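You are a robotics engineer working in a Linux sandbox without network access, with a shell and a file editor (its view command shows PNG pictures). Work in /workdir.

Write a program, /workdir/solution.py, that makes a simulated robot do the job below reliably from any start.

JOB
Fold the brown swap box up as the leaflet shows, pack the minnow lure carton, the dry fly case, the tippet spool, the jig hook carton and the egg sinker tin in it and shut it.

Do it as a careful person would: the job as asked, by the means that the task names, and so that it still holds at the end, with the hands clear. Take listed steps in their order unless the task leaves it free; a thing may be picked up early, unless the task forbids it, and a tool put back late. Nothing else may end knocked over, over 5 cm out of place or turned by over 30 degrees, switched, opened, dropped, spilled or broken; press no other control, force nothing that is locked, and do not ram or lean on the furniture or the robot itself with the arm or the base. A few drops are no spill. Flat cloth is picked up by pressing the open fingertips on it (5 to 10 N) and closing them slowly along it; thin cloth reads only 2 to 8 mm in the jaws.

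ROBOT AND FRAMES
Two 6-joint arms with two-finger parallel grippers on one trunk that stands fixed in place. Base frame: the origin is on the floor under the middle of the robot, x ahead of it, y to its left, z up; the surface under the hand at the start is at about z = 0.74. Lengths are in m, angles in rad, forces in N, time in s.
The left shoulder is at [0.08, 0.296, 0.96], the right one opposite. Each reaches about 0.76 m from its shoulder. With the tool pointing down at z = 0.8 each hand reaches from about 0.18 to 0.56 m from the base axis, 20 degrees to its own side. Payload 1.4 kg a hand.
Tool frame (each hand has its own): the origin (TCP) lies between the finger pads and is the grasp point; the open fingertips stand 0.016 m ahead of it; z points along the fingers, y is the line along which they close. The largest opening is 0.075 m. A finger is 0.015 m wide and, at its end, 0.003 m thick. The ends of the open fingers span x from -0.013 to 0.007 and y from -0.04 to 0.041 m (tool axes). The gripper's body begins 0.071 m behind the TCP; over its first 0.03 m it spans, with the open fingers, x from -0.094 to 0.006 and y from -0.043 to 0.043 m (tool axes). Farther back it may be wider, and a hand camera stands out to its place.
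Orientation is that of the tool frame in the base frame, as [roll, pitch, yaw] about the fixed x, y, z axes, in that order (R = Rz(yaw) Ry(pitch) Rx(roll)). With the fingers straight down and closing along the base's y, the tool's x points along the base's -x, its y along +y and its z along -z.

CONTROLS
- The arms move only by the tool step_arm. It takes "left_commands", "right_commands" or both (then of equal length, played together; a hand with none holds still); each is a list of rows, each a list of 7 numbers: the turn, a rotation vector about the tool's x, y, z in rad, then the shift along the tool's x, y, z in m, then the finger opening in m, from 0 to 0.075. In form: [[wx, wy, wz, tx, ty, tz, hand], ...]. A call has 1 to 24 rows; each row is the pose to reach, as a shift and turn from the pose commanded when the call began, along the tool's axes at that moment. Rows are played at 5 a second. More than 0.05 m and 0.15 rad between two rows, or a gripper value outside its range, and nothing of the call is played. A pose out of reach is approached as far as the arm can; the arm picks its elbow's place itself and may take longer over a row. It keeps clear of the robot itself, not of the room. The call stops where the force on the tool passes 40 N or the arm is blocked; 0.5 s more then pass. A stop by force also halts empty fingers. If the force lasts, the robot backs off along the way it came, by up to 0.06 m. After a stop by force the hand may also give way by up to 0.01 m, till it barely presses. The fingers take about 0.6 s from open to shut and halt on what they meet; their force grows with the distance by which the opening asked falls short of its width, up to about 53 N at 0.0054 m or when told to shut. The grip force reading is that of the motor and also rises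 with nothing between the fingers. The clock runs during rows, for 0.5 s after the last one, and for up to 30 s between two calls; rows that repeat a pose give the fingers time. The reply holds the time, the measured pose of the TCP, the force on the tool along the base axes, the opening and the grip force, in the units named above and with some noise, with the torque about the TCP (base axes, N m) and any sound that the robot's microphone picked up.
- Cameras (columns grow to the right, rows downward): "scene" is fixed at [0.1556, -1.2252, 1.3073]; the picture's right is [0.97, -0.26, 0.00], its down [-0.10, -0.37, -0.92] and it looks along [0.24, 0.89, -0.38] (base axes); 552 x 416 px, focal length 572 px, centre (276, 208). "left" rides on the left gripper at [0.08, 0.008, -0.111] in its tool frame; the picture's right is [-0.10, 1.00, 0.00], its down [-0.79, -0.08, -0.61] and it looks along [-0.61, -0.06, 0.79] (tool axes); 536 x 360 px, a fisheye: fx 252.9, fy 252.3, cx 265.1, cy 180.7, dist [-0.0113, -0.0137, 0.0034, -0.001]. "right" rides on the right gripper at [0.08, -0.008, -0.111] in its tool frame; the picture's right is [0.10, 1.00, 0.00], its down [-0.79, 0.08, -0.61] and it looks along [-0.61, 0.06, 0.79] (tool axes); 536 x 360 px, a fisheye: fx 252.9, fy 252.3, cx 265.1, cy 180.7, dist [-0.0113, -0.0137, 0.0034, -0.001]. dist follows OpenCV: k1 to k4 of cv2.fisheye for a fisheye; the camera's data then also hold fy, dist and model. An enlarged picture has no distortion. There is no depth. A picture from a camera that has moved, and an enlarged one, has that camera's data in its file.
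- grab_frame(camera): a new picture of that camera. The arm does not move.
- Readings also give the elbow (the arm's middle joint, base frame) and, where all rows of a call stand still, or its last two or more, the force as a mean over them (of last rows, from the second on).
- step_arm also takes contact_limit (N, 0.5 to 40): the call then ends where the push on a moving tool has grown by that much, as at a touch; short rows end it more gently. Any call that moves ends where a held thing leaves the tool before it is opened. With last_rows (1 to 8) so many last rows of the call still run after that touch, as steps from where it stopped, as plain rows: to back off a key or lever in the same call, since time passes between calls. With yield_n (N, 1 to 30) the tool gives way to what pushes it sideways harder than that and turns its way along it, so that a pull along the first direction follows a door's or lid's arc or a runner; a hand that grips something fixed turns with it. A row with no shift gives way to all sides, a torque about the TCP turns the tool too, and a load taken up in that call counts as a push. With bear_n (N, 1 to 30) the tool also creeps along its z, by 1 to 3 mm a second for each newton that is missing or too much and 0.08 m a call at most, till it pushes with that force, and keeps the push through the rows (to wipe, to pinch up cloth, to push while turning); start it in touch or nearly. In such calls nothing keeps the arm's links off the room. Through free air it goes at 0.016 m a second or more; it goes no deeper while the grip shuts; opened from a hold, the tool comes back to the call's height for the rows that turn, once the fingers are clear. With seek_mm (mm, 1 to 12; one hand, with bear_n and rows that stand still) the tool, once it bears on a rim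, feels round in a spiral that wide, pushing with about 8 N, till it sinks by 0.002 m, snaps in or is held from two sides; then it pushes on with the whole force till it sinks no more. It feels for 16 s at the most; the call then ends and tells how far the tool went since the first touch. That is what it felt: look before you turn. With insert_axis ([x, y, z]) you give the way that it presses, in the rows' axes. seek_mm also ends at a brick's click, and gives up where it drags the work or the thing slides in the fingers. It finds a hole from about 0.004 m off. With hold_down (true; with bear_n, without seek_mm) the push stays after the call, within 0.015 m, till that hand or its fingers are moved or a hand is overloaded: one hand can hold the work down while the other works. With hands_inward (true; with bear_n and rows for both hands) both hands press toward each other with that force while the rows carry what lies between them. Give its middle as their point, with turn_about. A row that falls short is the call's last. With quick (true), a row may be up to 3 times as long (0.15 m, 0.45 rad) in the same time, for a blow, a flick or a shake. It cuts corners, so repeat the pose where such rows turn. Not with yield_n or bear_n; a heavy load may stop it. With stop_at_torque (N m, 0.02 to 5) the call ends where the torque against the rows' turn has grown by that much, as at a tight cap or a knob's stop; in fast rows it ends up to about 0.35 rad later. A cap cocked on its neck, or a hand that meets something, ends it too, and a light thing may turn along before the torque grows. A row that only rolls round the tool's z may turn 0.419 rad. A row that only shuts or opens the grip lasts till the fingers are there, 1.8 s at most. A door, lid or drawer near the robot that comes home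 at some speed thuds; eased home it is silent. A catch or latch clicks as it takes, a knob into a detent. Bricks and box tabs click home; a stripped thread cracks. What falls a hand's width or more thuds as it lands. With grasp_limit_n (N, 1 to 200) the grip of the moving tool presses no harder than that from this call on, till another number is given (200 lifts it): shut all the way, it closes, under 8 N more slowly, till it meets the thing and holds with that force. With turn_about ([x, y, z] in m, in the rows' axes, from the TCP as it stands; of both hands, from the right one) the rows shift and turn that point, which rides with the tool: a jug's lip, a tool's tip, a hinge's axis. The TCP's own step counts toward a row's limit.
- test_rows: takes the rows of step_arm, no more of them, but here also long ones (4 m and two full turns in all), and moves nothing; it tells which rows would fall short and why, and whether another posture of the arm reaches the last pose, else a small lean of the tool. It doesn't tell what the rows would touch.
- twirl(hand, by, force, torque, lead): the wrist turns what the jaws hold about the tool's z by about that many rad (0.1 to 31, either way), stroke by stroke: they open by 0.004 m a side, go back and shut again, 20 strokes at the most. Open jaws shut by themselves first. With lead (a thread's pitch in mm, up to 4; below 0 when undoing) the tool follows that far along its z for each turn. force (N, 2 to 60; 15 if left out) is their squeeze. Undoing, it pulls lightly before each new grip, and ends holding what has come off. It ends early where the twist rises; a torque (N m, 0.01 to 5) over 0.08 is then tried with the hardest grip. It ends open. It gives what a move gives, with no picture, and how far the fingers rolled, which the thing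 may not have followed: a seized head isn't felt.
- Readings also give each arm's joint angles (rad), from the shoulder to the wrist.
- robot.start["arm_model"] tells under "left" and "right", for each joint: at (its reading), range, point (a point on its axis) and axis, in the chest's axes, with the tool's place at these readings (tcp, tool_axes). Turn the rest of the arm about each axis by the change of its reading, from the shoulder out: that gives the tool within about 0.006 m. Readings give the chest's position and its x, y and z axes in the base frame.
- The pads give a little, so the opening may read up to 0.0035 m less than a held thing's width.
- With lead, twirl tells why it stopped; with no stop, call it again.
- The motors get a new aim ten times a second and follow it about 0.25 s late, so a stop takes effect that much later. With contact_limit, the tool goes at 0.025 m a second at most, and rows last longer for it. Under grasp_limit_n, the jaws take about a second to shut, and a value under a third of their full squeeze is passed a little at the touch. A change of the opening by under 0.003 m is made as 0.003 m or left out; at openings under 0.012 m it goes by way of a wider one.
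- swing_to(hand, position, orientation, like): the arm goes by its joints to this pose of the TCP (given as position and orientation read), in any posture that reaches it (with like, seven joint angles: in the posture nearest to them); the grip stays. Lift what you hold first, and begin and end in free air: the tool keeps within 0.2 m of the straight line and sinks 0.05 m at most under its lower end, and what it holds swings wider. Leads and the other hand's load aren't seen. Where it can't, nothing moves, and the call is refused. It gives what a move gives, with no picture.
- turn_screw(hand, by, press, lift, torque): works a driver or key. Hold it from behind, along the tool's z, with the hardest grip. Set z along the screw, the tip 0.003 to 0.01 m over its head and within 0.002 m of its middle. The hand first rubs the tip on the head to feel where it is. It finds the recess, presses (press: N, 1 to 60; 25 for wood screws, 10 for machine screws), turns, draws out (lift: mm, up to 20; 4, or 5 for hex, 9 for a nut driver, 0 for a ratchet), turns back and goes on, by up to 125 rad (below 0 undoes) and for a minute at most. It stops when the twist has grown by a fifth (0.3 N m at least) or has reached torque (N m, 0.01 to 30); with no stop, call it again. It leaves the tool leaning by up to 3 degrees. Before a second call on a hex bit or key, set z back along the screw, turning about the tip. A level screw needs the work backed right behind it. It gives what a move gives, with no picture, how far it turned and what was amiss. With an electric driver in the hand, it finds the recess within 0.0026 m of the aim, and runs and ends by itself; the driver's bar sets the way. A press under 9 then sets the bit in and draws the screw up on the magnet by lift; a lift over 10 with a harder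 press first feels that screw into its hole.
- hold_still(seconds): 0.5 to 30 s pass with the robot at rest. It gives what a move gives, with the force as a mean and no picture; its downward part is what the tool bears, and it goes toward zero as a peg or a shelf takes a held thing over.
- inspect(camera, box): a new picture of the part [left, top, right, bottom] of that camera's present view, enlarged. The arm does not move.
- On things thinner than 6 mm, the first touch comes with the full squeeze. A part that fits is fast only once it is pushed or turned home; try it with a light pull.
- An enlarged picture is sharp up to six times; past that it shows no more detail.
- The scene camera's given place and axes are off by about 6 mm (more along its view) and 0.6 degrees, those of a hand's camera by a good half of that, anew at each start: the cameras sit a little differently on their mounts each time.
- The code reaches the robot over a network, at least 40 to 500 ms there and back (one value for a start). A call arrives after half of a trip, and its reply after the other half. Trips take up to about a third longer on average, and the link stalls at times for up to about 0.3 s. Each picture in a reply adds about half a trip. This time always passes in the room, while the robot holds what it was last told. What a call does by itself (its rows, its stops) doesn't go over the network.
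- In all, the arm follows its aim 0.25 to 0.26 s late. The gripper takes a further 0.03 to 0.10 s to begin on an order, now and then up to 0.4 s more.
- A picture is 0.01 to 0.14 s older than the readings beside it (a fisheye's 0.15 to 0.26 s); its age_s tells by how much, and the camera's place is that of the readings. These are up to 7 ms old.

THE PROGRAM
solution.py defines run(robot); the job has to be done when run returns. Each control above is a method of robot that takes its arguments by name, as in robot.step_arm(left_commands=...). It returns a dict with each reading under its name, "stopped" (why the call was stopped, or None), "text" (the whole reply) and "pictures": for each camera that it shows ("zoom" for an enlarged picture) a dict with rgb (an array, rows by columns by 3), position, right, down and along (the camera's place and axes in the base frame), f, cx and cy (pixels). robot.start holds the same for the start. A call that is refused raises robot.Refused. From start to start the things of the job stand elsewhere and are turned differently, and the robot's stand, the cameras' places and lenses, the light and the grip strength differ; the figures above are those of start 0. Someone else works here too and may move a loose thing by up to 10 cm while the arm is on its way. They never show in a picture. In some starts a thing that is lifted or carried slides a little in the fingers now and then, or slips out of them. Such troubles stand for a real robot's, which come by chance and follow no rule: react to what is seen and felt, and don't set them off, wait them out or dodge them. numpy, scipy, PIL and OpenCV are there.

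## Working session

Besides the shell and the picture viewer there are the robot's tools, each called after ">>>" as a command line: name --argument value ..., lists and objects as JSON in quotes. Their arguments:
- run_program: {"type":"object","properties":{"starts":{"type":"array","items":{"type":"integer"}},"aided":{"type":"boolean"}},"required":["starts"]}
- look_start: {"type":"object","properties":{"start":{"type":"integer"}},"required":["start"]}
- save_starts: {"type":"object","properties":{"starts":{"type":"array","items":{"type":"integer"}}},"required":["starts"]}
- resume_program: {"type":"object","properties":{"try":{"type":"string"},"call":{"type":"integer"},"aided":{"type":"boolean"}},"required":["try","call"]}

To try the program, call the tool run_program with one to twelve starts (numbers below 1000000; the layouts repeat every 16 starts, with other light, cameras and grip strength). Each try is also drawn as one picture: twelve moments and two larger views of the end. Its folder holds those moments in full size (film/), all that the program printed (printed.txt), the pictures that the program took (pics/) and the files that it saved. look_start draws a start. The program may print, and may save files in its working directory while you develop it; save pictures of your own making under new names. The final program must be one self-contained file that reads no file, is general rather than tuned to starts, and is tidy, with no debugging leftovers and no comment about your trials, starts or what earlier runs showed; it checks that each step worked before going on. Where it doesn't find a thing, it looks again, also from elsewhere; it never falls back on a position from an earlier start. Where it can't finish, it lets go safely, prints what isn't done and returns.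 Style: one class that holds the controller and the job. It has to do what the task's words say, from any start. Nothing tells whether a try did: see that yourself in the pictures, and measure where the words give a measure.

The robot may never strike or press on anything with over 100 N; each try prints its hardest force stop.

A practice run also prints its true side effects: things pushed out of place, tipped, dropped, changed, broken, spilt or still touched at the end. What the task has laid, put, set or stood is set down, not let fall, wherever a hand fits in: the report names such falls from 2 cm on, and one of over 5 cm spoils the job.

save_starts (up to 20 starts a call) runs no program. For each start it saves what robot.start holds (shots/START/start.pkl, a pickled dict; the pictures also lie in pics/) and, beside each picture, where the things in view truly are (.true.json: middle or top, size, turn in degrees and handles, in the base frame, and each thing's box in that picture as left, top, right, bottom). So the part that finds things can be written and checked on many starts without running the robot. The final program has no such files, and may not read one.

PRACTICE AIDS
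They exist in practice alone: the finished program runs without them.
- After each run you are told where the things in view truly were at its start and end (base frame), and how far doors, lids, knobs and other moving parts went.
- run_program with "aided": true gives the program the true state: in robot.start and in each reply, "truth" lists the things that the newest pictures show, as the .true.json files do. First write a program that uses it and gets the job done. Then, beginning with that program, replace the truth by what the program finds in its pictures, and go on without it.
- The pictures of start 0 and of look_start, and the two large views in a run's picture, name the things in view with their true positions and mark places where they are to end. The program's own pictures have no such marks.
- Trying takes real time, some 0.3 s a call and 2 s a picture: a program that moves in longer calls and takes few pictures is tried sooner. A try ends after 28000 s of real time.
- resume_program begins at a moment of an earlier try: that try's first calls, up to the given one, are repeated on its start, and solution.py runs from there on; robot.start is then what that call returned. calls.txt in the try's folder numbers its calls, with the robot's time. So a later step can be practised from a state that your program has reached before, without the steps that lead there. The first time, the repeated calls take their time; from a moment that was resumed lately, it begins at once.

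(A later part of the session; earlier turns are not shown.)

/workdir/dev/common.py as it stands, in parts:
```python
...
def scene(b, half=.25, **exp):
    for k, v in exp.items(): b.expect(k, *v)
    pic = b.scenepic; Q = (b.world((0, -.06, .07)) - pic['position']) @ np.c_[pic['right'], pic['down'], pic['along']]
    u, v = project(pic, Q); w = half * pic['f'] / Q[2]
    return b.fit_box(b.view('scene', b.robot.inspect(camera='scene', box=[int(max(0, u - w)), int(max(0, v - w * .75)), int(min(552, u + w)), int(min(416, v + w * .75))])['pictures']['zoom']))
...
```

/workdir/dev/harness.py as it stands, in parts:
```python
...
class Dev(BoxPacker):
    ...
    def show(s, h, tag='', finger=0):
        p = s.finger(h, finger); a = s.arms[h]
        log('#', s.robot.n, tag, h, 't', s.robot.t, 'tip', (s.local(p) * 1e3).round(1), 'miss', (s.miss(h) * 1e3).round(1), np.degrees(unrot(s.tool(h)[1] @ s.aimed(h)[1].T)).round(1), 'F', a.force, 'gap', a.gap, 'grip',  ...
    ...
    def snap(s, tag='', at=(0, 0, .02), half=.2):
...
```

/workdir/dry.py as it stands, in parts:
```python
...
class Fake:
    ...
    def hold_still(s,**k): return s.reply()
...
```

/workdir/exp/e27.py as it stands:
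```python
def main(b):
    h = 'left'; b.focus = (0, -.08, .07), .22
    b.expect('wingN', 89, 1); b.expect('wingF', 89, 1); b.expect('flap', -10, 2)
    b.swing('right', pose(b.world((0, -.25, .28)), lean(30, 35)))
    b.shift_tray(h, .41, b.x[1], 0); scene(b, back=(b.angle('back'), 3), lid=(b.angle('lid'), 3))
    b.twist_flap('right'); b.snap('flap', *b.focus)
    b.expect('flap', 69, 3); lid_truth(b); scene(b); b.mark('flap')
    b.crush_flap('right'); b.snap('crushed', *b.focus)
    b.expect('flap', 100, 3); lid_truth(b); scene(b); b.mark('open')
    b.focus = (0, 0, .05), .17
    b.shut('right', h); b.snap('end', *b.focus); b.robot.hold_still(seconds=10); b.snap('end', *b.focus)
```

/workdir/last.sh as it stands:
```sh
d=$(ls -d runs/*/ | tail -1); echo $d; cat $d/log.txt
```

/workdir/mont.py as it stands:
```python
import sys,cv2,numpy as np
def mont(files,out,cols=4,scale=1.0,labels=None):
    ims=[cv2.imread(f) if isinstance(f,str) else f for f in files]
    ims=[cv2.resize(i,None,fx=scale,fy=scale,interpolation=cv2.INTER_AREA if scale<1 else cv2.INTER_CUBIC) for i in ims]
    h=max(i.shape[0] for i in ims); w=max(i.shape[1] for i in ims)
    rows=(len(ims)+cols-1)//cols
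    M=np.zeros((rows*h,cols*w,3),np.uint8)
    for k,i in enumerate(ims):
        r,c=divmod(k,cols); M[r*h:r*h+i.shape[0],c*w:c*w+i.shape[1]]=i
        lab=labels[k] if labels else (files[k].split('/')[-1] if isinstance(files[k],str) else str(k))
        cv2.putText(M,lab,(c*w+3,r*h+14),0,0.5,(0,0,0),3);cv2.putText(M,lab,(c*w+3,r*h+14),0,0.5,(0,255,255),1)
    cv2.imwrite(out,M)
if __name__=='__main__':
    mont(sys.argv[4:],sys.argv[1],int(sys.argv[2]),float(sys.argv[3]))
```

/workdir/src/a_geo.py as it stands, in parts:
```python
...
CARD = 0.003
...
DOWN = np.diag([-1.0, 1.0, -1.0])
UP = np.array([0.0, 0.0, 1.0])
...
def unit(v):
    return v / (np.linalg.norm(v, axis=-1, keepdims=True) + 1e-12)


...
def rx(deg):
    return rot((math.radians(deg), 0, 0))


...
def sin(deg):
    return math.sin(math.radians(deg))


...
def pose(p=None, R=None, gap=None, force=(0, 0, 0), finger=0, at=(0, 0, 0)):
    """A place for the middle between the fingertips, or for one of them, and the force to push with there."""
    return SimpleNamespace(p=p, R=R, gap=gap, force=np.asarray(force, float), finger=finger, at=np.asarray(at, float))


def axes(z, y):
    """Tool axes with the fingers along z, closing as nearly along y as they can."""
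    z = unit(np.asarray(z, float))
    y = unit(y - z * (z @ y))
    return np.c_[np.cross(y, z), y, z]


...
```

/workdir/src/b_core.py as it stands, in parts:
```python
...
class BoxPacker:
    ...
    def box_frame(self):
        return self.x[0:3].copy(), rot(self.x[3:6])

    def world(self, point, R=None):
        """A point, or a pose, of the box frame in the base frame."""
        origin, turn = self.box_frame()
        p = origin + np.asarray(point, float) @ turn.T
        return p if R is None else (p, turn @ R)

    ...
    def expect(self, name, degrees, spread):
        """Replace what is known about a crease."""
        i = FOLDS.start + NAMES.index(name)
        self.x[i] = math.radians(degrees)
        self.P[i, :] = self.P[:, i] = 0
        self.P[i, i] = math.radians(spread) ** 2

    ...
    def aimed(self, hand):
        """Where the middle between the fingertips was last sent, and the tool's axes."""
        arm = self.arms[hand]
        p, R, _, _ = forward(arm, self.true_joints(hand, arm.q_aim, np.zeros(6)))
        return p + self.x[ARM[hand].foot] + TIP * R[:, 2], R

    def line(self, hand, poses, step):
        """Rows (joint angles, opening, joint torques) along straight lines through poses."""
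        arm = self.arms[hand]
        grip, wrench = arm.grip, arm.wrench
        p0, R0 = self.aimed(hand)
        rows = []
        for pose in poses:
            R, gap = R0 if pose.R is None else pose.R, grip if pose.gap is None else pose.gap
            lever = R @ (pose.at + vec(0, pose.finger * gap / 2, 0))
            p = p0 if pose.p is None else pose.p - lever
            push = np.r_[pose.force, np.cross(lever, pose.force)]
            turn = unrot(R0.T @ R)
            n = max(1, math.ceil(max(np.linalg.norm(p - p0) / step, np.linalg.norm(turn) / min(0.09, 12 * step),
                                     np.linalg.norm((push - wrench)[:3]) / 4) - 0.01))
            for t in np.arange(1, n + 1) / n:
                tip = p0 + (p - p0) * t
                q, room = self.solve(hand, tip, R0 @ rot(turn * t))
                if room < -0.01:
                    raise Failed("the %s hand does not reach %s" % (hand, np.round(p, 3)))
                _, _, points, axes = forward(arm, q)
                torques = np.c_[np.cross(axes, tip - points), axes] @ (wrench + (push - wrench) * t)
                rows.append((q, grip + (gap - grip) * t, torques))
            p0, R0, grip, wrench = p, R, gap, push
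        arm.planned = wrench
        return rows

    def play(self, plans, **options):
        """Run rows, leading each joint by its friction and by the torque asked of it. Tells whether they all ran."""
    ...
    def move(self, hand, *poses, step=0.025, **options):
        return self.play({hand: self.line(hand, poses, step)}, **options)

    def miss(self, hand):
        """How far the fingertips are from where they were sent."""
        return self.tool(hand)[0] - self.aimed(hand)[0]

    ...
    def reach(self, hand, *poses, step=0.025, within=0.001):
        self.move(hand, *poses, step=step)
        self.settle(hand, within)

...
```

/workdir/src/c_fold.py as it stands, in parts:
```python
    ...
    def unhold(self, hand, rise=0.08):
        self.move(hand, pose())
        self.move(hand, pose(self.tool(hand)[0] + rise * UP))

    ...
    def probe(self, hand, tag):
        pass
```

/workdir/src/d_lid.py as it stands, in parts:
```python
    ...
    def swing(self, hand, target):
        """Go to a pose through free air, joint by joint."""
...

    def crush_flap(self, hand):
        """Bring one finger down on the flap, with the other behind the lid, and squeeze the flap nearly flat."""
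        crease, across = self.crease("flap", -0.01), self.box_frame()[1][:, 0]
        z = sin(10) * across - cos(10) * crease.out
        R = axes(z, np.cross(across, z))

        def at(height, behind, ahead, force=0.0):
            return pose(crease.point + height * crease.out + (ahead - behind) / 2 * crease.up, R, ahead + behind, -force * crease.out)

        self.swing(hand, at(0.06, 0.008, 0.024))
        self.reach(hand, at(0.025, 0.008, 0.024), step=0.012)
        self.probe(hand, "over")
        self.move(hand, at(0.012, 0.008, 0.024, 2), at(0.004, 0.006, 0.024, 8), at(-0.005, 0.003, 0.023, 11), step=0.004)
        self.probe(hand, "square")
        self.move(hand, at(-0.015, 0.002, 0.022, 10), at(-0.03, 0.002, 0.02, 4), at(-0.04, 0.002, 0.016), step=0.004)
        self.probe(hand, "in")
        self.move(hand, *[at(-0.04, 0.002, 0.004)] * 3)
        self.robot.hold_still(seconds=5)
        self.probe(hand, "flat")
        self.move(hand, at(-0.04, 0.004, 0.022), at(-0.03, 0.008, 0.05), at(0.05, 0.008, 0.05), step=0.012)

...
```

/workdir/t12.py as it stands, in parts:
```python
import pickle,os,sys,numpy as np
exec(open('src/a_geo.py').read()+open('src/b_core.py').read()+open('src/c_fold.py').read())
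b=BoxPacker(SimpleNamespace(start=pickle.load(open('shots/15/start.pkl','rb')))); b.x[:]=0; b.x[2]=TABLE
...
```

```bash
cd /workdir && sh last.sh | cut -c1-260; ls runs/047_start15 | head -60; cat ms.sh; cat dev/common.py
```

```text
runs/047_start15/
  fit 0583_scene 0.89 374 shift [-0.8 -1.9  0. ] top 80/83
# 588 gripped right t 1123.4 tip [ -19.6 -208.6  167.8] miss [ 0.4 -0.7 -0.3] [ 0.1  0.  -0.1] F [ 0.2 -1.9  0.7] gap 0.0022 grip 51.2
    gripped front 90 inner 98 wingF 89 sideF 89 lid 12 flap 4 wingN 89 sideN 90 top 83 ([0.416, -0.09, 0.741], -180.0, 0)
   clearance right 5 at call 590
# 592 twisted right t 1145.6 tip [ -20.1 -210.5  140.4] miss [-0.1  1.  -2.1] [ 3.   0.3 -0.3] F [-1.9 -5.5  2.3] gap 0.0022 grip 50.7
    twisted front 90 inner 98 wingF 89 sideF 89 lid 14 flap 110 wingN 89 sideN 90 top 83 ([0.416, -0.09, 0.741], -179.0, 0)
   clearance right 10 at call 594
    flap front 90 inner 98 sideF 89 lid 13 flap 65 bearN 85 wingN 89 sideN 90 top 83 ([0.416, -0.09, 0.741], -179.0, 0)
   lid truth 38.491483925932336 12.8
  fit 0596_scene 0.88 447 shift [-0.  0.  0.] top 80/83 back 40/? flap 66/65
MARK flap 597 1151.2
# 600 over right t 1156.9 tip [  -9.9 -212.8  178.2] miss [ 0.3  1.  -0.1] [0.6 0.1 0.1] F [ 0.7 -1.8 -0.6] gap 0.0331 grip 0.0
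    over front 90 inner 98 wingF 89 sideF 89 lid 13 flap 65 wingN 89 sideN 90 top 83 ([0.416, -0.09, 0.741], -179.0, 0)
# 602 square right t 1159.8 tip [ -12.4 -194.2  154.7] miss [-2.4  0.3 -0.6] [2.7 0.5 0.2] F [ 4.5 -9.8 10.8] gap 0.0274 grip 0.4
    square front 90 inner 98 wingF 89 sideF 89 lid 31 flap 88 wingN 89 sideN 90 top 83 ([0.416, -0.09, 0.741], -179.0, 0)
# 604 in right t 1163.3 tip [ -11.5 -180.5  144.4] miss [-1.5 -4.4 19.1] [ 4.   1.2 -1.6] F [-1.7 -7.7 15.6] gap 0.0176 grip 0.1
    in front 90 inner 98 wingF 89 sideF 89 lid 66 flap 78 wingN 89 sideN 90 top 83 ([0.416, -0.09, 0.741], -179.0, 0)
# 607 flat right t 1170.4 tip [ -11.  -177.6  143.6] miss [-0.9  3.4 21.8] [ 5.2  1.  -1.9] F [-0.7 -4.4 12.8] gap 0.0054 grip 1.5
    flat front 90 inner 98 wingF 89 sideF 89 lid 69 flap 80 wingN 89 sideN 90 top 83 ([0.416, -0.09, 0.741], -179.0, 0)
    crushed front 90 inner 98 sideF 89 lid 35 flap 65 bearN 85 wingN 89 sideN 90 top 83 ([0.416, -0.09, 0.741], -179.0, 0)
   lid truth 13.392957772292718 35.2
  fit 0611_scene 0.87 475 shift [0. 0. 0.] top 80/83 back 15/? flap 99/65
MARK open 612 1174.6
# 615 leaning right t 1183.2 tip [ -2.6 -13.6 167.3] miss [-2.7 -0.3  5.7] [3.4 1.9 0. ] F [-1.5  1.4 -2.5] gap 0.0 grip 38.6
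    leaning front 90 inner 97 wingF 89 sideF 89 lid 62 flap 65 wingN 89 sideN 90 top 84 ([0.416, -0.09, 0.741], -179.0, 0)
# 617 free right t 1187.2 tip [ -2.5 -14.  167.7] miss [-2.5 -0.7  6.2] [ 3.5  1.9 -0. ] F [-0.1  1.  -2.4] gap 0.0 grip 39.4
    free back 62 front 89 inner 96 wingF 89 lid 63 flap 65 bearN 87 wingN 89 top 83 ([0.416, -0.089, 0.741], -179.0, 0)
# 619 lid45 right t 1189.3 tip [ -1.   12.8 155.9] miss [-1.   5.2 16.3] [4.7 0.3 0.6] F [-1.5 -2.   4.7] gap 0.0 grip 39.2
    lid45 back 60 front 89 inner 96 wingF 89 lid 66 flap 76 wingN 89 sideN 90 top 83 ([0.416, -0.089, 0.741], -179.0, 0)
# 621 lid60 right t 1191.4 tip [  9.3  36.4 150.8] miss [ 9.3 11.7 40. ] [ 7.3 -3.7  1.5] F [-1.5 -3.5 11.7] gap 0.0 grip 39.2
    lid60 back 62 front 89 inner 96 wingF 88 lid 65 flap 74 wingN 88 sideN 89 top 83 ([0.426, -0.073, 0.741], -180.0, 0)
# 623 lid72 right t 1193.3 tip [ 14.3  52.2 149.4] miss [14.2 16.1 62.1] [10.6 -5.3  2.3] F [-1.4 -5.7 17.3] gap 0.0 grip 38.7
    lid72 back 64 front 89 inner 96 wingF 86 lid 64 flap 74 wingN 86 sideN 89 top 83 ([0.431, -0.063, 0.741], -180.0, 0)
# 625 lid82 right t 1194.9 tip [ 16.6  62.4 147.5] miss [16.6 20.8 81.3] [13.7 -5.1  2.6] F [-1.5 -5.1 21.9] gap 0.0 grip 39.4
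    lid82 back 67 front 89 inner 96 wingF 84 lid 63 flap 76 wingN 84 sideN 88 top 83 ([0.433, -0.058, 0.741], 180.0, 0)
# 627 lid91 right t 1196.6 tip [ 15.3  67.6 142.9] miss [15.2 24.1 96.2] [16.5 -5.2  4.3] F [-4.3 -7.1 26.6] gap 0.0 grip 39.1
    lid91 front 89 inner 96 wingF 82 sideF 88 lid 62 flap 70 wingN 82 sideN 88 top 83 ([0.433, -0.057, 0.741], 180.0, 0)
# 629 pressed8 right t 1197.9 tip [ 12.8  68.8 138.5] miss [12.8 25.3 91.8] [16.1 -4.3  4.2] F [-2.8 -7.4 26.8] gap 0.0 grip 38.7
    pressed8 front 89 inner 96 wingF 82 sideF 88 lid 62 flap 70 wingN 82 sideN 88 top 83 ([0.433, -0.057, 0.741], 180.0, 0)
    end front 89 inner 96 wingF 84 sideF 89 lid 58 flap 66 wingN 84 sideN 89 top 83 ([0.414, -0.083, 0.741], 179.0, 0)
    end front 89 inner 96 wingF 84 sideF 89 lid 58 flap 66 wingN 84 sideN 89 top 83 ([0.414, -0.083, 0.741], 179.0, 0)
calls.txt
ck_flap.pkl
ck_open.pkl
film
film.png
log.txt
pics
printed.txt
recs.pkl
s_0583_scene.jpg
s_0589_gripped.jpg
s_0593_twisted.jpg
s_0595_flap.jpg
s_0596_scene.jpg
s_0601_over.jpg
s_0603_square.jpg
s_0605_in.jpg
s_0608_flat.jpg
s_0610_crushed.jpg
s_0611_scene.jpg
s_0616_leaning.jpg
s_0618_free.jpg
s_0620_lid45.jpg
s_0622_lid60.jpg
s_0624_lid72.jpg
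s_0626_lid82.jpg
s_0628_lid91.jpg
s_0630_pressed8.jpg
s_0633_end.jpg
s_0635_end.jpg
solution.py
v_0583_scene.pkl
v_0596_scene.pkl
v_0611_scene.pkl
d=$(ls -d runs/*/ | tail -1); python3 mont.py v/a.png ${2:-4} ${3:-0.55} $(ls $d/s_*.jpg | grep -E "${1:-.}" | head -12)
PARK = {'left': vec(.3, .38, .96), 'right': vec(.3, -.45, .96)}
def calibrate(b):
    s = b.raw.start
    V = {c: b.view(c, s['pictures'][c]) for c in ('scene', 'right')}
    b.find_blank(V.values()); log([b.fit_box(V['right']), b.fit_box(V['scene'])])
    b.move('right', pose(PARK['right'], DOWN, OPEN))
    for h in HANDS:
        foot = b.arms[h].points[0]
        for x, y, z, t, sd, r in [(-.06, -.02, .12, 0, 0, 0), (-.02, -.06, .05, 20, 25, 60), (0, 0, .08, 10, -25, 95), (.04, 0, .12, 35, 0, 0), (0, -.02, .05, 20, -30, -50), (-.04, .02, .1, 0, 20, -90), (-.05, 0, .03, 10, 0, 0)]:
            tip = b.world((x, y + (.03 if h == 'left' else -.03), z)); d = tip - foot
            az = math.degrees(math.atan2(d[1], d[0])); extra = max(0, (np.hypot(d[0], d[1]) - .42) / .0045)
            R = rz(az) @ ry(-t - extra) @ rx(sd) @ rz(r) @ DOWN
            try:
                b.move(h, pose(tip, R, OPEN))
            except Failed as e:
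                log(e); continue
            v = b.shoot(h); before = b.local(b.tool(h)[0])
            r = b.fit(v, b.finger_edges, [14, 8, 4, 2, 2] if b.P[ARM[h].mount, ARM[h].mount][4, 4] > .001 ** 2 else [2, 2])
            sh = b.fit_box(v)
            log(h, round(sh, 2), len(r), r.std().round(2), 'shift', ((b.local(b.tool(h)[0]) - before) * 1e3).round(1), 'miss', (b.miss(h) * 1e3).round(1))
        b.move(h, pose(b.tool(h)[0] + .06 * UP), pose(PARK[h], DOWN, 0))
    log('box', b.x[:6].round(4))
TRUE_OFF = vec(-.0045, -.0019)
TN = {'front wall': 'front', 'wall top': 'top', 'inner wall': 'inner', 'back wall': 'back', 'lid': 'lid', 'lid flap': 'flap'}
for _a, _k in (('right', 'N'), ('left', 'F')):
    TN.update({_a + ' side': 'side' + _k, _a + ' front ear': 'fear' + _k, _a + ' back ear': 'bear' + _k, _a + ' lid wing': 'wing' + _k})
def cheat(b, tag='cheat', at=(0, 0, .02), half=.2):
    b.snap(tag, at, half); T = b.robot.truth; n = max(t['n'] for t in T.values()); A, B = [], []
    piv = {'right side': (-.1015, -.0005), 'left side': (.1015, -.0005), 'front wall': (0, .0815), 'back wall': (0, -.0815)}
    for k, p in piv.items():
        if k in T and T[k]['n'] == n: A.append(p); B.append(T[k]['pivot'][:2])
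    box = T['brown swap box']; yaws = [math.radians((box['yaw'] + 360) % 360 - 180)]
    for k, s in (('right side', 90), ('left side', -90), ('front wall', 0), ('back wall', 180)):
        if k in T and T[k]['n'] == n: yaws.append((math.atan2(T[k]['axis'][1], T[k]['axis'][0]) - math.radians(s) + math.pi) % (2 * math.pi) - math.pi)
    yaw = np.mean(yaws[1:] or yaws); R = rot((0, 0, yaw))[:2, :2]
    c = np.mean([box['centre'][:2]] + [q - R @ p for p, q in zip(np.array(A), np.array(B))], 0)
    for k, t in T.items():
        if k in TN and t['n'] == n: b.expect(TN[k], t['now'], 1)
    b.x[:2] = c + TRUE_OFF; b.x[5] = yaw - .008
def now(b, name):
    return b.robot.truth[name]['now']
def _probe(s, hand, tag, at=None, half=.13):
    s.show(hand, tag)
    if tag in ('down', 'pressed', 'squeezed'): return
    if tag == 'pinch': return
    if hasattr(s, 'focus'): at, half = s.focus
    s.snap(tag, s.local(s.tool(hand)[0]) if at is None else at, half)
Dev.probe = _probe
def _hs(s, h, tag):
    v = s.shoot(h); cv2.imwrite('s_%04d_%s.jpg' % (s.robot.n, tag), overlay(s, v))
Dev.hand_snap = _hs
def look(b, h, **exp):
    for k, v in exp.items(): b.expect(k, *v)
    b.loosen(.002, 1); b.fit_box(b.shoot(h))
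def _trace(s, h, force):
    a = s.arms[h]; s.tn = getattr(s, 'tn', 0) + 1
    log('  >', s.robot.n, (s.local(s.finger(h, -1)) * 1e3).round(), 'miss', (s.miss(h) * 1e3).round(), 'ff', force.round(1), 'F', a.force, 'gap', a.gap, s.robot.last[h + '_grip_force'])
    if s.tn % getattr(s, 'every', 3) == 0: s.snap('t', s.local(s.tool(h)[0]), .12)
Dev.trace = _trace
Dev.remark = lambda s, *a: log('  remark', *a)
def scene(b, half=.25, **exp):
    for k, v in exp.items(): b.expect(k, *v)
    pic = b.scenepic; Q = (b.world((0, -.06, .07)) - pic['position']) @ np.c_[pic['right'], pic['down'], pic['along']]
    u, v = project(pic, Q); w = half * pic['f'] / Q[2]
    return b.fit_box(b.view('scene', b.robot.inspect(camera='scene', box=[int(max(0, u - w)), int(max(0, v - w * .75)), int(min(552, u + w)), int(min(416, v + w * .75))])['pictures']['zoom']))
def truth_angles(b, *names):
    T = {TN[k]: t['now'] for k, t in b.robot.truth.items() if k in TN and t['n'] >= b.robot.n - 2}
    for k in names:
        if k in T: b.expect(k, T[k], 1.5)

def lid_truth(b):
    T = b.robot.truth
    if 'lid' in T and T['lid']['n'] >= b.robot.n - 2:
        p = b.local(T['lid']['pivot']); c = b.local(T['lid']['centre'])
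        back = math.degrees(math.asin(min(1, (p[2] - .002) / .0435)))
        if 'back wall' in T and T['back wall']['n'] >= b.robot.n - 2: back = T['back wall']['now']
        b.expect('back', back, 3); b.expect('lid', T['lid']['now'], 2); log('   lid truth', back, T['lid']['now'])
```

```bash
cd /workdir && sh ms.sh 'twisted|_flap|over|square|_in|flat|crushed|leaning|lid60|lid91|0633' 4 0.55
```

```text
(no output)
```

View /workdir/v/a.png

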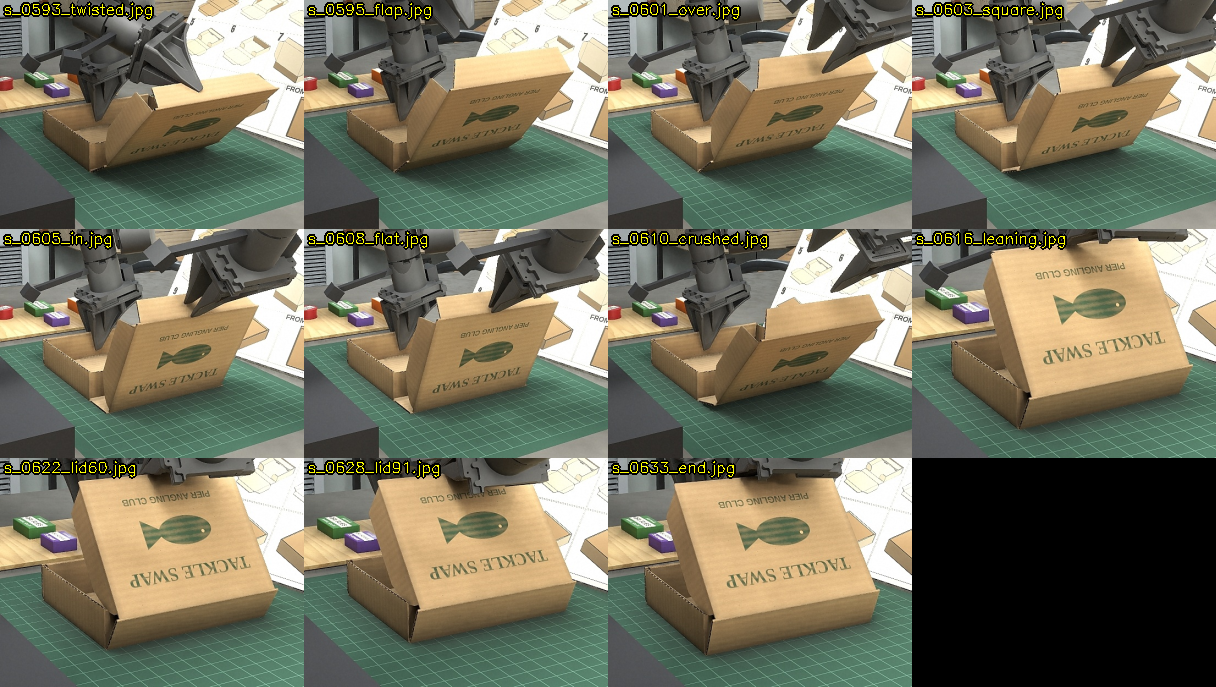

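View /workdir/runs/047_start15/s_0628_lid91.jpg

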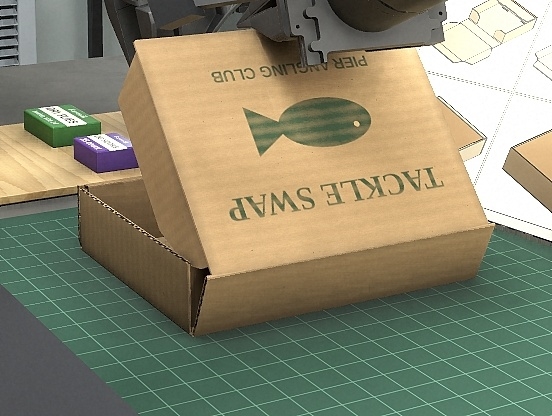

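```bash
cd /workdir && ls runs/047_start15/film; cat runs/047_start15/calls.txt | tail -30 | cut -c1-200; cat dev/harness.py
```

```text
00_966s.png
01_966s.png
02_1017s.png
03_1017s.png
04_1072s.png
05_1072s.png
06_1129s.png
07_1129s.png
08_1189s.png
09_1189s.png
10_1228s.png
11_1228s.png
606 1164.7 s step_arm
607 1170.4 s hold_still
608 1170.5 s inspect
609 1173.2 s step_arm
610 1173.4 s inspect
611 1173.6 s inspect
612 1174.6 s step_arm
613 1176.1 s step_arm
614 1181.5 s step_arm
615 1183.2 s step_arm
616 1183.3 s inspect
617 1187.2 s step_arm
618 1187.4 s inspect
619 1189.3 s step_arm
620 1189.5 s inspect
621 1191.4 s step_arm
622 1191.5 s inspect
623 1193.3 s step_arm
624 1193.4 s inspect
625 1194.9 s step_arm
626 1195.1 s inspect
627 1196.6 s step_arm
628 1196.8 s inspect
629 1197.9 s step_arm
630 1198.0 s inspect
631 1213.8 s hold_still
632 1216.6 s step_arm
633 1216.8 s inspect
634 1227.5 s hold_still
635 1227.6 s inspect


import pickle, base64, zlib, time, traceback
np.set_printoptions(suppress=True, linewidth=200)
RECS = []
LOG = open('log.txt', 'w')
def log(*a):
    print(*a, file=LOG, flush=True)
class Counter:
    def __init__(s, r, n):
        s.r = r; s.n = n; s.start = r.start; s.Refused = r.Refused; s.truth = {}; s.t = 0; s.pics = 0; s.last = r.start
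        s.eat(r.start)
    def eat(s, r):
        for t in r.get('truth') or []:
            s.truth[t['name'].replace('brown swap box ', '')] = dict(t, n=s.n)
    def __getattr__(s, k):
        f = getattr(s.r, k)
        def g(**a):
            s.n += 1
            r = f(**a); s.eat(r); s.t = r.get('time_s', s.t)
            if 'left_position' in r: s.last = r
            txt = r['text']
            if r.get('stopped'): log('#', s.n, 'STOP', r['stopped'][:90])
            odd = [l for l in txt.split('\n') if not l.startswith(('time_s', 'left_', 'right_', 'chest', 'left joints', 'right joints', 'truth', 'stops so far', 'stopped in')) and l.strip()]
            odd = [l for l in odd if 'joints allow' not in l and len(l) > (0 if k not in ('inspect', 'grab_frame') else 90)]
            if odd: log('#', s.n, 'TEXT', [l[:260] for l in odd])
            return r
        return g
class Dev(BoxPacker):
    def __init__(s, robot):
        s.raw = robot
        if CHECK:
            d = pickle.loads(zlib.decompress(base64.b85decode(CHECK)))
            s.robot = Counter(robot, d.pop('n')); s.robot.truth = d.pop('truth'); s.__dict__.update(d)
            for a in s.arms.values(): rest_pose(a)
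        else:
            BoxPacker.__init__(s, Counter(robot, 0))
    def note(s, reply):
        for h, a in s.arms.items():
            RECS.append((h, a.q_sent.copy(), a.q.copy(), a.force.copy(), vec(*reply[h + '_wrist_torque']), s.robot.n, a.gap, a.wrench.copy()))
    def line(s, hand, poses, step):
        rows = BoxPacker.line(s, hand, poses, step)
        c = min(s.clearance(hand, q, g) for q, g, _ in rows)
        if c < .015: log('   clearance', hand, round(c * 1e3), 'at call', s.robot.n + 1)
        return rows
    def rec(s, h):
        a = s.arms[h]; RECS.append((h, a.q_sent.copy(), a.q.copy(), a.force.copy(), vec(*s.robot.last[h + '_wrist_torque'])))
        pickle.dump(RECS, open('recs.pkl', 'wb'))
    def mark(s, name):
        s.send({'right': [(s.arms['right'].q_sent, s.arms['right'].grip)]})
        d = {k: v for k, v in s.__dict__.items() if k not in ('robot', 'raw')}
        d['n'] = s.robot.n; d['truth'] = s.robot.truth
        pickle.dump(d, open('ck_%s.pkl' % name, 'wb')); log('MARK', name, s.robot.n, s.robot.t)
    def show(s, h, tag='', finger=0):
        p = s.finger(h, finger); a = s.arms[h]
        log('#', s.robot.n, tag, h, 't', s.robot.t, 'tip', (s.local(p) * 1e3).round(1), 'miss', (s.miss(h) * 1e3).round(1), np.degrees(unrot(s.tool(h)[1] @ s.aimed(h)[1].T)).round(1), 'F', a.force, 'gap', a.gap, 'grip', s.robot.last[h + '_grip_force'])
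    def angles(s, tag=''):
        T = s.robot.truth; n = max(t['n'] for t in T.values()) if T else 0
        b = T.get('brown swap box')
        log('   ', tag, ' '.join('%s %.0f' % (TN.get(k, k), t['now']) for k, t in sorted(T.items()) if 'now' in t and t['n'] == n and abs(t['now']) > .6), b and (b['centre'], b['yaw'], b['tilt']))
    def snap(s, tag='', at=(0, 0, .02), half=.2):
        if not hasattr(s, 'scenepic'):
            s.scenepic = {k: v for k, v in s.robot.grab_frame(camera='scene')['pictures']['scene'].items() if k != 'rgb'}
        pic = s.scenepic
        Q = (s.world(at) - pic['position']) @ np.c_[pic['right'], pic['down'], pic['along']]
        u, v = project(pic, Q); w = half * pic['f'] / Q[2]
        r = s.robot.inspect(camera='scene', box=[int(max(0, u - w)), int(max(0, v - w * .75)), int(min(552, u + w)), int(min(416, v + w * .75))])
        cv2.imwrite('s_%04d_%s.jpg' % (s.robot.n, tag), r['pictures']['zoom']['rgb'][:, :, ::-1])
        s.angles(tag)
    def fit_box(s, view, least=.5):
        tag = '%04d_%s' % (s.robot.n, view.camera)
        d = {k: v for k, v in view.__dict__.items() if k != 'rgb'}
        pickle.dump(dict(view=d, x=s.x, P=s.P, truth=s.robot.truth, n=s.robot.n, arms=s.arms), open('v_%s.pkl' % tag, 'wb'))
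        hand = view.camera if view.camera in HANDS else 'right'
        before = s.local(s.tool(hand)[0]); r = BoxPacker.fit_box(s, view, least)
        cv2.imwrite('s_%s.jpg' % tag, overlay(s, view))
        T = {TN[k]: t['now'] for k, t in s.robot.truth.items() if k in TN and t['n'] == s.robot.n}
        log('  fit', tag, round(r, 2), len(getattr(view, 'good', [])), 'shift', ((s.local(s.tool(hand)[0]) - before) * 1e3).round(1),
            ' '.join('%s %.0f/%s' % (k, s.angle(k), '%.0f' % T[k] if k in T else '?') for k in NAMES[1:] if abs(s.angle(k) - T.get(k, s.angle(k))) > 2 or abs(s.angle(k) - math.degrees(view.x0[6 + NAMES.index(k)])) > 1.5))
        return r
    def view(s, camera, pic):
        v = BoxPacker.view(s, camera, pic); v.x0 = s.x.copy(); return v
def overlay(b, view, k=1.5):
    im = cv2.resize(view.pic['rgb'][:, :, ::-1], None, fx=k, fy=k, interpolation=cv2.INTER_CUBIC)
    e = b.edge_profiles(view, 2.5)
    for uv, sc, sp in zip(e.uv, e.score, e.spread):
        j = sc.argmax(); ok = sc[j] > 5 and abs(e.d[j]) < sp + .25
        cv2.circle(im, tuple(np.round(((uv + .5) * k - .5) * 4).astype(int)), 5, (0, 255, 0) if ok else (0, 0, 255), -1, cv2.LINE_AA, 2)
    return im
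def run(robot):
    b = Dev(robot)
    try:
        main(b)
    except Exception:
        log(traceback.format_exc()); print(traceback.format_exc()[-600:])
    pickle.dump(RECS, open('recs.pkl', 'wb'))
```

```bash
cd /workdir && cat src/c_fold.py; cat mk.py; cat dry.py | head -70
```

```text
    # ------------------------------------------------------------------ creases

    def clearance(self, hand, q, gap):
        """Room between an arm at these joint angles and the other one where it is."""
        other = self.arms[HANDS[hand == "left"]]
        (a, ra), (b, rb) = arm_balls(self.arms[hand], q, gap), arm_balls(other, other.q, other.gap)
        return (np.linalg.norm(a[:, None] - b, axis=2) - ra[:, None] - rb).min()

    def first_fit(self, hand, paths, room=0.008):
        """The first of several lists of poses that the hand can go through, clear of the other arm."""
        for poses in paths:
            try:
                rows = BoxPacker.line(self, hand, poses, 0.03)
            except Failed:
                continue
            if min(self.clearance(hand, q, gap) for q, gap, _ in rows) > room:
                return poses
        raise Failed("the %s hand finds no way to %s" % (hand, np.round(poses[-1].p, 3)))

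    def crease(self, name, along=0.0, **angles):
        """A point on a crease, its axis, and where its panel points when flat and when folded square;
        the other creases stand as they are, or at the angles given."""
        panel = PANELS[name]
        R, t = panel_frames([math.radians(angles.get(key, self.angle(key))) for key in NAMES])[panel.parent]
        point, R = self.world(R @ (panel.pivot + along * np.abs(panel.axis)) + t, R)
        axis, up = R @ panel.axis, R[:, 2]
        crease = SimpleNamespace(point=point, axis=axis, out=np.cross(up, axis), up=up)
        crease.radial = lambda angle: cos(angle) * crease.out + sin(angle) * up
        crease.onward = lambda angle: cos(angle) * up - sin(angle) * crease.out
        return crease

    def hold(self, hand, spot, R, force=28):
        """Pin the box to the table with the shut fingertips."""
        self.move(hand, pose(self.world((*spot, 0.08)), R, 0), pose(self.world((*spot, 0.013))))
        self.move(hand, pose(self.world((*spot, 0.001)), force=-UP), pose(force=-UP), step=0.004)
        self.move(hand, pose(force=-force * UP))

    def unhold(self, hand, rise=0.08):
        self.move(hand, pose())
        self.move(hand, pose(self.tool(hand)[0] + rise * UP))

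    def pinch(self, hand, name, along, length, outer, start, end, inset=0.026, pitch=0, press=26, squeeze=14, dip=-3):
        """Raise a panel that lies on the table: one finger stands on the card inside the crease, the other
        grips the panel's edge against it, and the hand rolls about the first."""
        crease = self.crease(name, along)
        anchor = crease.point - inset * crease.out

        def straddle(span, roll, force, gap=None, rise=0.0):
            R = axes(-crease.onward(roll), outer * crease.radial(roll)) @ ry(pitch)
            return pose(anchor + rise * UP, R, span if gap is None else gap, -force * UP, at=(0, -outer * span / 2, 0))

        span, bite = inset + length * cos(start), length * sin(start)
        wide = min(OPEN, span + 0.006)
        self.move(hand, straddle(wide, 0, 0, rise=0.06))
        self.reach(hand, straddle(wide, 0, 0, rise=0.012 + bite), straddle(wide, dip, 0, rise=0.008), step=0.01)
        self.move(hand, *[straddle(wide, dip, 1)] * 2, step=0.003)
        self.move(hand, straddle(wide, dip, press), step=0.003)
        self.move(hand, *[straddle(span, dip, press, span - 0.025)] * 6, step=0.003, grasp_limit_n=squeeze)
        rows = []
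        for angle in np.linspace(start, end, 9)[1:]:
            x, z = inset + length * cos(angle), length * sin(angle) - CARD
            span = math.sqrt(x * x + z * z - bite * bite)
            roll = math.degrees(math.atan2(z, x) - math.atan2(bite, span))
            rows.append(straddle(span, roll, press, span - 0.025))
        self.move(hand, *rows, step=0.003)
        self.probe(hand, "pinch")
        self.move(hand, straddle(wide, 0.3 * roll, press / 2), straddle(wide, 0, 0, rise=0.002), step=0.004)
        self.move(hand, straddle(wide, 0, 0, rise=0.06), grasp_limit_n=200)

    def touch(self, crease, length, R, angle, force, bite=0.011):
        """The pose in which the shut fingers bear on a panel's outer face at an angle, pushing it on."""
        radial, onward = crease.radial(angle), crease.onward(angle)
        finger = R[:, 2] - crease.axis * (R[:, 2] @ crease.axis)
        share, finger = np.linalg.norm(finger), unit(finger)
        face = np.cross(crease.axis, -finger)
        shape = np.array([[x, y, z] for x, y, z in ((.006, .003, 0), (-.006, .003, 0), (.006, .005, -bite), (-.006 - .8 * bite, .005, -bite))
                          for y in (y, -y)]) @ R.T
        if finger @ onward > 0:
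            tip = crease.point + (length - bite) * radial - (CARD / 2 + (shape[:4] @ onward).max()) * onward
            return pose(tip, R, 0, force * onward)
        tip = crease.point + length * radial - CARD / 2 * onward + bite * share * finger - (shape[4:] @ face).max() * face
        tip[2] = max(tip[2], self.x[2] + 0.004)
        push = unit(onward + 2 * face)
        return pose(tip, R, 0, force * push / max(0.45, push @ onward))

    def side_grips(self, hand, crease):
        """Tool axes that lay the back of a finger against a side, leaning away from the other hand, best first."""
        way = -90 if hand == "left" else 90
        along = self.box_frame()[1] @ lean(way, 30, way)
        for swing, sway in ((0, 15), (0, 5), (15, 5), (15, -5), (30, -5), (30, -15)):
            yield rot(crease.axis * -math.radians(sway)) @ rz(-swing * way / 90) @ along

    def overfold(self, hand, name, along, force=14):
        """Push a side that stands off the table far past square, and keep it there till the crease has set."""
        crease, start = self.crease(name, along), self.angle(name)

        def path(R):
            def against(angle, force=0.0):
                return self.touch(crease, 0.043, R, angle, force, np.interp(angle, (90, 130), (0.011, 0.008)))

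            outside = against(start).p + 0.008 * crease.out
            return [pose(outside + 0.05 * UP, R, 0), pose(outside + 0.01 * UP), pose(outside)] + \
                [against(angle, 1.5 + angle / 50) for angle in np.linspace(start, 135, 16)] + \
                [against(146, force), against(130, 2), against(100), against(70), pose(against(70).p + 0.05 * UP)]

        poses = self.first_fit(hand, map(path, self.side_grips(hand, crease)))
        self.move(hand, *poses[:2])
        self.move(hand, *poses[2:20], step=0.003)
        self.robot.hold_still(seconds=20)
        self.probe(hand, "overfold")
        self.move(hand, *poses[20:], step=0.008)

    def square_side(self, hand, name, along):
        """Nudge a side that has sagged outward upright again."""
        crease, start = self.crease(name, along), min(self.angle(name), 85) - 15

        def path(R):
            poses = [self.touch(crease, 0.043, R, angle, force) for angle, force in ((start, 0), (85, 1), (96, 2), (start, 0))]
            return [pose(poses[0].p + 0.05 * UP, R, 0), *poses, pose(poses[0].p + 0.05 * UP)]

        poses = self.first_fit(hand, map(path, self.side_grips(hand, crease)))
        self.move(hand, poses[0])
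        self.move(hand, *poses[1:], step=0.007)

    def fold_ear(self, hand, name, end=142):
        """Swing an ear in with the shut fingers, and past square so that it stays."""
        crease = self.crease(name, -0.005 * np.sign(PANELS[name].pivot[0]))
        inward, start = unit(crease.up * (1, 1, 0)), min(self.angle(name), 60) - 18

        def path(heading, tilt, sway):
            def against(angle, force=0.0, off=0.0, rise=0.0):
                radial, onward = crease.radial(angle), crease.onward(angle)
                R = rot(np.cross(inward, UP) * math.radians(sway) * cos(angle)) @ lean(heading, tilt, heading)
                shape = fingertip(0.023 / -R[2, 2]) @ R.T
                weights = np.exp((shape @ onward - (shape @ onward).max()) / 0.003)
                tip = crease.point + (np.interp(angle, (50, 115), (0.044, 0.031)) - weights @ shape @ radial / weights.sum()) * radial + rise * UP
                return pose(tip - (CARD / 2 + off + (shape @ onward).max()) * onward, R, 0, force * onward)

            return [against(start, 0, 0.008, rise) for rise in (0.06, 0.02, 0)] + \
                [against(angle, 1.2) for angle in np.linspace(start, end, 12)] + \
                [against(angle) for angle in np.linspace(end, 70, 4)[1:]] + [against(70, rise=0.07)]

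        way = -1 if hand == "left" else 1
        poses = self.first_fit(hand, (path(way * heading, tilt, sway) for heading, tilt, sway in (
            (85, 30, 12), (80, 30, 6), (75, 35, 0), (65, 35, 0), (60, 40, 0), (50, 42, 0))))
        self.move(hand, *poses[:2])
        self.move(hand, *poses[2:15], step=0.006)
        self.robot.hold_still(seconds=15)
        self.probe(hand, "ear")
        self.move(hand, *poses[15:], step=0.01)

    def on_panel(self, name, point, **angles):
        """Where a point of the flat blank comes to lie, and its panel's normal, if some creases had other angles."""
        folds = [math.radians(angles.get(key, self.angle(key))) for key in NAMES]
        R, t = panel_frames(folds)[name]
        point, R = self.world(R @ point + t, R)
        return point, R[:, 2]

    def grip_side(self, hand, name, along):
        """Take an upright side by its faces."""
        crease, way = self.crease(name, along), -90 if hand == "left" else 90
        spot = crease.point + 0.012 * UP
        poses = self.first_fit(hand, ([pose(spot + 0.07 * UP, self.box_frame()[1] @ lean(way, tilt, way), 0.03), pose(spot + 0.02 * UP)]
                                      for tilt in (30, 20, 10, 40)))
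        self.move(hand, *poses)
        self.reach(hand, pose(spot), step=0.01)
        self.move(hand, pose(gap=0), pose(), pose())
        return spot, poses[0].R

    def raise_front(self, hand, holder, x=0.0, pitch=0):
        """Lift the blank by a side, get a finger under the front wall and raise it."""
        crease = self.crease("front", x)
        R = self.box_frame()[1] @ rx(-40) @ ry(-pitch) @ DOWN

        def under(angle, radius, force=0.0):
            tip = crease.point + radius * crease.radial(angle) - 0.002 * crease.onward(angle)
            return pose(tip, R, 0, force * crease.onward(angle))

        spot, grip = self.grip_side(holder, "sideN", -0.025)
        outside = under(14, 0.12).p
        self.move(hand, pose(outside + 0.06 * UP, R, 0), pose(outside))
        self.move(holder, pose(spot + 0.04 * UP, rot(crease.axis * 0.12) @ grip), step=0.01)
        self.move(hand, under(18, 0.07), step=0.01)
        self.move(holder, pose(spot, grip), pose(force=-20 * UP), step=0.008)
        self.move(hand, *[under(angle, np.interp(angle, (18, 60), (0.075, 0.05)), 0.5 + angle / 40) for angle in range(25, 96, 10)], step=0.005)
        self.move(hand, under(86, 0.05, 0.5), under(86, 0.074, 0.5), step=0.006)

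    def roll_front(self, hand, x=0.0, pitch=0):
        """Turn the upper part of the front wall over the ears, and squeeze the two walls till the tabs click."""
        _, turn = self.box_frame()

        def contact(bend):
            return self.on_panel("inner", vec(x, np.interp(bend, (50, 100), (0.157, 0.162)), 0), front=90,
                                 top=min(bend * 0.8, 95), inner=max(bend * 0.2, bend - 95))

        def over(bend):
            tip, normal = contact(bend)
            tilt = np.interp(bend, (0, 70, 90, 135, 170), (40, 35, 25, 10, 0))
            inside = self.local(contact(np.interp(bend, (0, 100, 140, 190), (0, 100, 128, 160)))[0])[1]
            gap = np.interp(bend, (15, 60), (0, 1)) * (np.interp(bend, (60, 80), (0.094, 0.083)) - inside) / cos(tilt)
            force = np.interp(bend, (0, 30), (2, 6)) * normal if bend < 65 else \
                -np.interp(bend, (100, 150), (6, 11)) * UP - np.interp(bend, (60, 80, 120, 150), (0, 4, 4, 1)) * turn[:, 1]
            return pose(tip + (inside - self.local(tip)[1]) * turn[:, 1], turn @ rx(-tilt) @ ry(-pitch) @ DOWN, gap, force, finger=-1)

        self.follow(hand, map(over, range(0, 61, 10)))
        self.follow(hand, map(over, range(70, 191, 10)), limit=22, guided=turn[:, 1])
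        self.move(hand, pose(gap=0), pose(gap=0), pose(gap=0), grasp_limit_n=30)
        self.probe(hand, "squeeze30")
        self.move(hand, pose(gap=0), pose(gap=0), pose(gap=0), grasp_limit_n=200)
        self.probe(hand, "squeeze")
        self.move(hand, pose(gap=0.03), pose(), grasp_limit_n=200)
        self.probe(hand, "opened")
        self.move(hand, pose(self.aimed(hand)[0] + 0.05 * UP, self.aimed(hand)[1] @ ry(-15)))

    def probe(self, hand, tag):
        pass
import sys,base64,zlib,glob,pickle
# mk.py exp.py [ckfile]
src=''.join(open(f).read() for f in sorted(glob.glob('src/*.py')))
ck=''
if len(sys.argv)>2:
    raw=open(sys.argv[2],'rb').read(); ck=base64.b85encode(zlib.compress(raw)).decode(); print('resume at call',pickle.loads(raw)['n'])
open('solution.py','w').write(src+'\nCHECK = %r\n'%ck+open('dev/harness.py').read()+open('dev/common.py').read()+open(sys.argv[1]).read())
"""dry run of solution.py on ideal kinematics: dry.py [start]"""
import sys,os,pickle,numpy as np,runpy
from scipy.spatial.transform import Rotation
os.makedirs('/tmp/dry',exist_ok=True); os.system('rm -f /tmp/dry/*'); os.chdir('/tmp/dry')
M=runpy.run_path('/workdir/solution.py')
start=pickle.load(open('/workdir/shots/%s/start.pkl'%(sys.argv[1] if len(sys.argv)>1 else 15),'rb'))
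class Fake:
    Refused=RuntimeError
    def __init__(s): s.start=start; s.t=0
    def bind(s,b):
        s.b=b; s.cmd={h:a.sent for h,a in b.arms.items()}; s.q={h:a.q.copy() for h,a in b.arms.items()}; s.g={h:a.gap for h,a in b.arms.items()}
    def reply(s):
        r=dict(text='',stopped=None,time_s=round(s.t,1))
        for h in s.cmd:
            r[h+'_position']=s.cmd[h][0]; r[h+'_orientation']=Rotation.from_matrix(s.cmd[h][1]).as_euler('xyz'); r[h+'_joint angles']=np.insert(s.q[h],2,0)
            r[h+'_finger_gap']=s.g[h]; r[h+'_ft_force']=[0,0,0]; r[h+'_wrist_torque']=[0,0,0]; r[h+'_grip_force']=0
        return r
    def step_arm(s,**k):
        for h in s.cmd:
            rows=k.get(h+'_commands')
            if not rows: continue
            p0,R0=s.cmd[h]; last=np.zeros(6); s.t+=.2*len(rows)+.7
            for r in rows:
                r=np.array(r); assert np.linalg.norm(r[3:6]-last[3:])<=.05 and np.linalg.norm(M['unrot'](M['rot'](r[:3])@M['rot'](last[:3]).T))<=.15,('row too long',r,last); last=r[:6]
                s.cmd[h]=(p0+R0@r[3:6],R0@M['rot'](r[:3])); s.q[h],_=M['inverse'](s.b.arms[h],*s.cmd[h]); s.g[h]=r[6]
        return s.reply()
    def hold_still(s,**k): return s.reply()
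    def grab_frame(s,camera): return dict(text='',pictures={camera:start['pictures'][camera]})
    def inspect(s,camera,box): return dict(text='',pictures={'zoom':start['pictures'][camera]})
f=Fake(); b=M['Dev'](f); f.bind(b); M['main'].__globals__['cheat']=lambda b,*a,**k:None; b.robot.truth; b.dry=True
b.fit_box=lambda v:0.; b.settle=lambda *a,**k:None; b.mark=lambda n:None
M['main'](b); print('dry ok',b.robot.n,'calls',round(f.t),'s')
os.system('grep clearance log.txt')
```

```bash
cd /workdir && python3 - <<'E'
import re
s=open('src/b_core.py').read()
s=s.replace('''    def miss(self, hand):''','''    def together(self, paths, **options):
        """Take both hands through poses in step, a row for each."""
        return self.play({hand: self.line(hand, poses, None) for hand, poses in paths.items()}, **options)

    def miss(self, hand):''')
s=s.replace('''            n = max(1, math.ceil(max(np.linalg.norm(p - p0) / step, np.linalg.norm(turn) / min(0.09, 12 * step),
                                     np.linalg.norm((push - wrench)[:3]) / 4) - 0.01))''','''            n = 1 if step is None else max(1, math.ceil(max(
                np.linalg.norm(p - p0) / step, np.linalg.norm(turn) / min(0.09, 12 * step), np.linalg.norm((push - wrench)[:3]) / 4) - 0.01))''')
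open('src/b_core.py','w').write(s)
s=open('src/d_lid.py').read()
s=s[:s.index('    def crush_flap')]+'''    def astride(self, lid, press, heel, gap=0.07):
        """The pose with one fingertip low on the upright back wall and the other on the lid, and their two pushes."""
        crease = self.crease("lid", 0, back=90)
        low = crease.point - 0.0145 * crease.out - CARD / 2 * crease.up
        surface = crease.point - CARD / 2 * crease.onward(lid)
        along = (low - surface) @ crease.radial(lid)
        high = surface + (along + math.sqrt(along ** 2 + gap ** 2 - (low - surface) @ (low - surface))) * crease.radial(lid)
        y = unit(high - low)
        R = axes(np.cross(y, -crease.axis), y)
        meet = high + crease.onward(lid) * (high - low)[2] / sin(lid)
        return pose(meet, R, gap, press * crease.onward(lid) + heel * crease.up, at=(meet - (low + high) / 2) @ R)

    def on_flap(self, lid, flap, push=0.0, drag=0.0, off=0.0):
        """The pose in which the shut fingers bear on the flap's outer face, the back wall being upright."""
        crease, turn = self.crease("flap", 0, back=90, lid=lid), self.box_frame()[1]
        R = turn @ rx(-22) @ DOWN
        spot = crease.point + 0.02 * crease.radial(flap) - (CARD / 2 + off) * crease.onward(flap)
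        return pose(spot, R, 0, -push * turn[:, 1] - drag * UP, at=(0, -0.003, 0))

    def shut(self):
        """Bring the lid over with the right hand while the left backs the tray, then tuck the flap in and press the lid home."""
        turn, back, lid, flap = self.box_frame()[1], self.angle("back"), self.angle("lid"), self.angle("flap")
        R = self.astride(40, 0, 0).R

        def raising(t, force=0.0, off=0.0):
            crease, angle = self.crease("lid", 0, back=back + (90 - back) * t), lid + (40 - lid) * t
            return pose(crease.point + 0.057 * crease.radial(angle) - (CARD / 2 + off) * crease.onward(angle), R, 0.07,
                        force * crease.onward(angle), finger=1)

        def backing(force=0.0, off=0.0, rise=0.0):
            return pose(self.world((0, 0.085 + off, 0.03 + rise)), turn @ rx(-55) @ DOWN, 0, -force * turn[:, 1])

        self.swing("left", backing(off=0.02, rise=0.06))
        self.reach("left", backing(off=0.01), backing(off=0.001), step=0.01)
        self.swing("right", raising(0, off=0.03))
        self.reach("right", raising(0, off=0.004), step=0.01, within=0.002)
        self.probe("right", "ready")
        steps = np.linspace(0, 1, 13)
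        self.together({"right": [raising(t, 3 * t) for t in steps], "left": [backing(2 * t) for t in steps]})
        self.probe("right", "raised")
        self.together({"right": [self.astride(40 + 32 * t, 3 + 1.5 * t, 2 * min(1, 3 * t)) for t in steps],
                       "left": [backing(2 + min(1, 3 * t)) for t in steps]})
        self.probe("right", "over")
        self.together({"right": [self.astride(72, 4.5, 0)] * 2, "left": [backing()] * 2})
        self.move("left", backing(off=0.025), self.on_flap(72, flap, off=0.025), step=0.012)
        self.reach("left", self.on_flap(72, flap, off=0.003), step=0.008)
        self.probe("left", "facing")
        self.together({"right": [self.astride(72, 4.5, 12 * t) for t in steps],
                       "left": [self.on_flap(72, flap + (116 - flap) * t, 14 * t) for t in steps]})
        self.probe("left", "bent"); self.show("right")
        self.together({"right": [self.astride(72 + 9 * t, 4.5, 12) for t in steps[::2]],
                       "left": [self.on_flap(72 + 9 * t, 116 - 9 * t, 14, 3) for t in steps[::2]]})
        self.probe("left", "tucked"); self.show("right")
        self.together({"right": [self.astride(81 + 2 * t, 4.5 + 3 * t, 12 - 12 * t) for t in steps[::2]],
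                       "left": [self.on_flap(81, 107 - 30 * t, 14 * max(0, 1 - 1.3 * t)) for t in steps[::2]]})
        self.probe("left", "freed"); self.show("right")
        R = self.aimed("left")[1]
        self.move("left", pose(self.world((0, 0.09, 0.09))), pose(self.world((0, 0.06, 0.09))), pose(self.world((0, 0.06, 0.068))), step=0.012)
        self.together({"right": [self.astride(83 + 7 * t, 7.5, 1) for t in steps[::2]],
                       "left": [pose(self.world((0, 0.06, 0.066 - 0.019 * t)), R, 0, -5 * t * UP) for t in steps[::2]]})
        self.probe("left", "down"); self.probe("left", "down5")
        self.move("left", pose(force=-12 * UP))
        self.robot.hold_still(seconds=15)
        self.probe("left", "home")
        self.move("right", self.astride(90, 0, 0), pose(self.world((0, -0.07, 0.12))), step=0.012)
        self.unhold("left")
'''
open('src/d_lid.py','w').write(s)
open('exp/e28.py','w').write('''def main(b):
    h = 'left'; b.focus = (0, 0, .05), .17
    b.expect('flap', 65, 2)
    spot, _ = b.aimed(h)
    b.move(h, pose(), pose(gap=.025), pose(), pose(spot + .06 * UP))
    scene(b)
    b.shut(); b.snap('end', *b.focus); b.robot.hold_still(seconds=20); b.snap('end', *b.focus)
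''')
E
python3 mk.py exp/e28.py runs/047_start15/ck_flap.pkl && python3 dry.py
```

```text
resume at call 597
   clearance right -2 at call 615
   clearance right 3 at call 617
dry ok 630 calls 61 s
```

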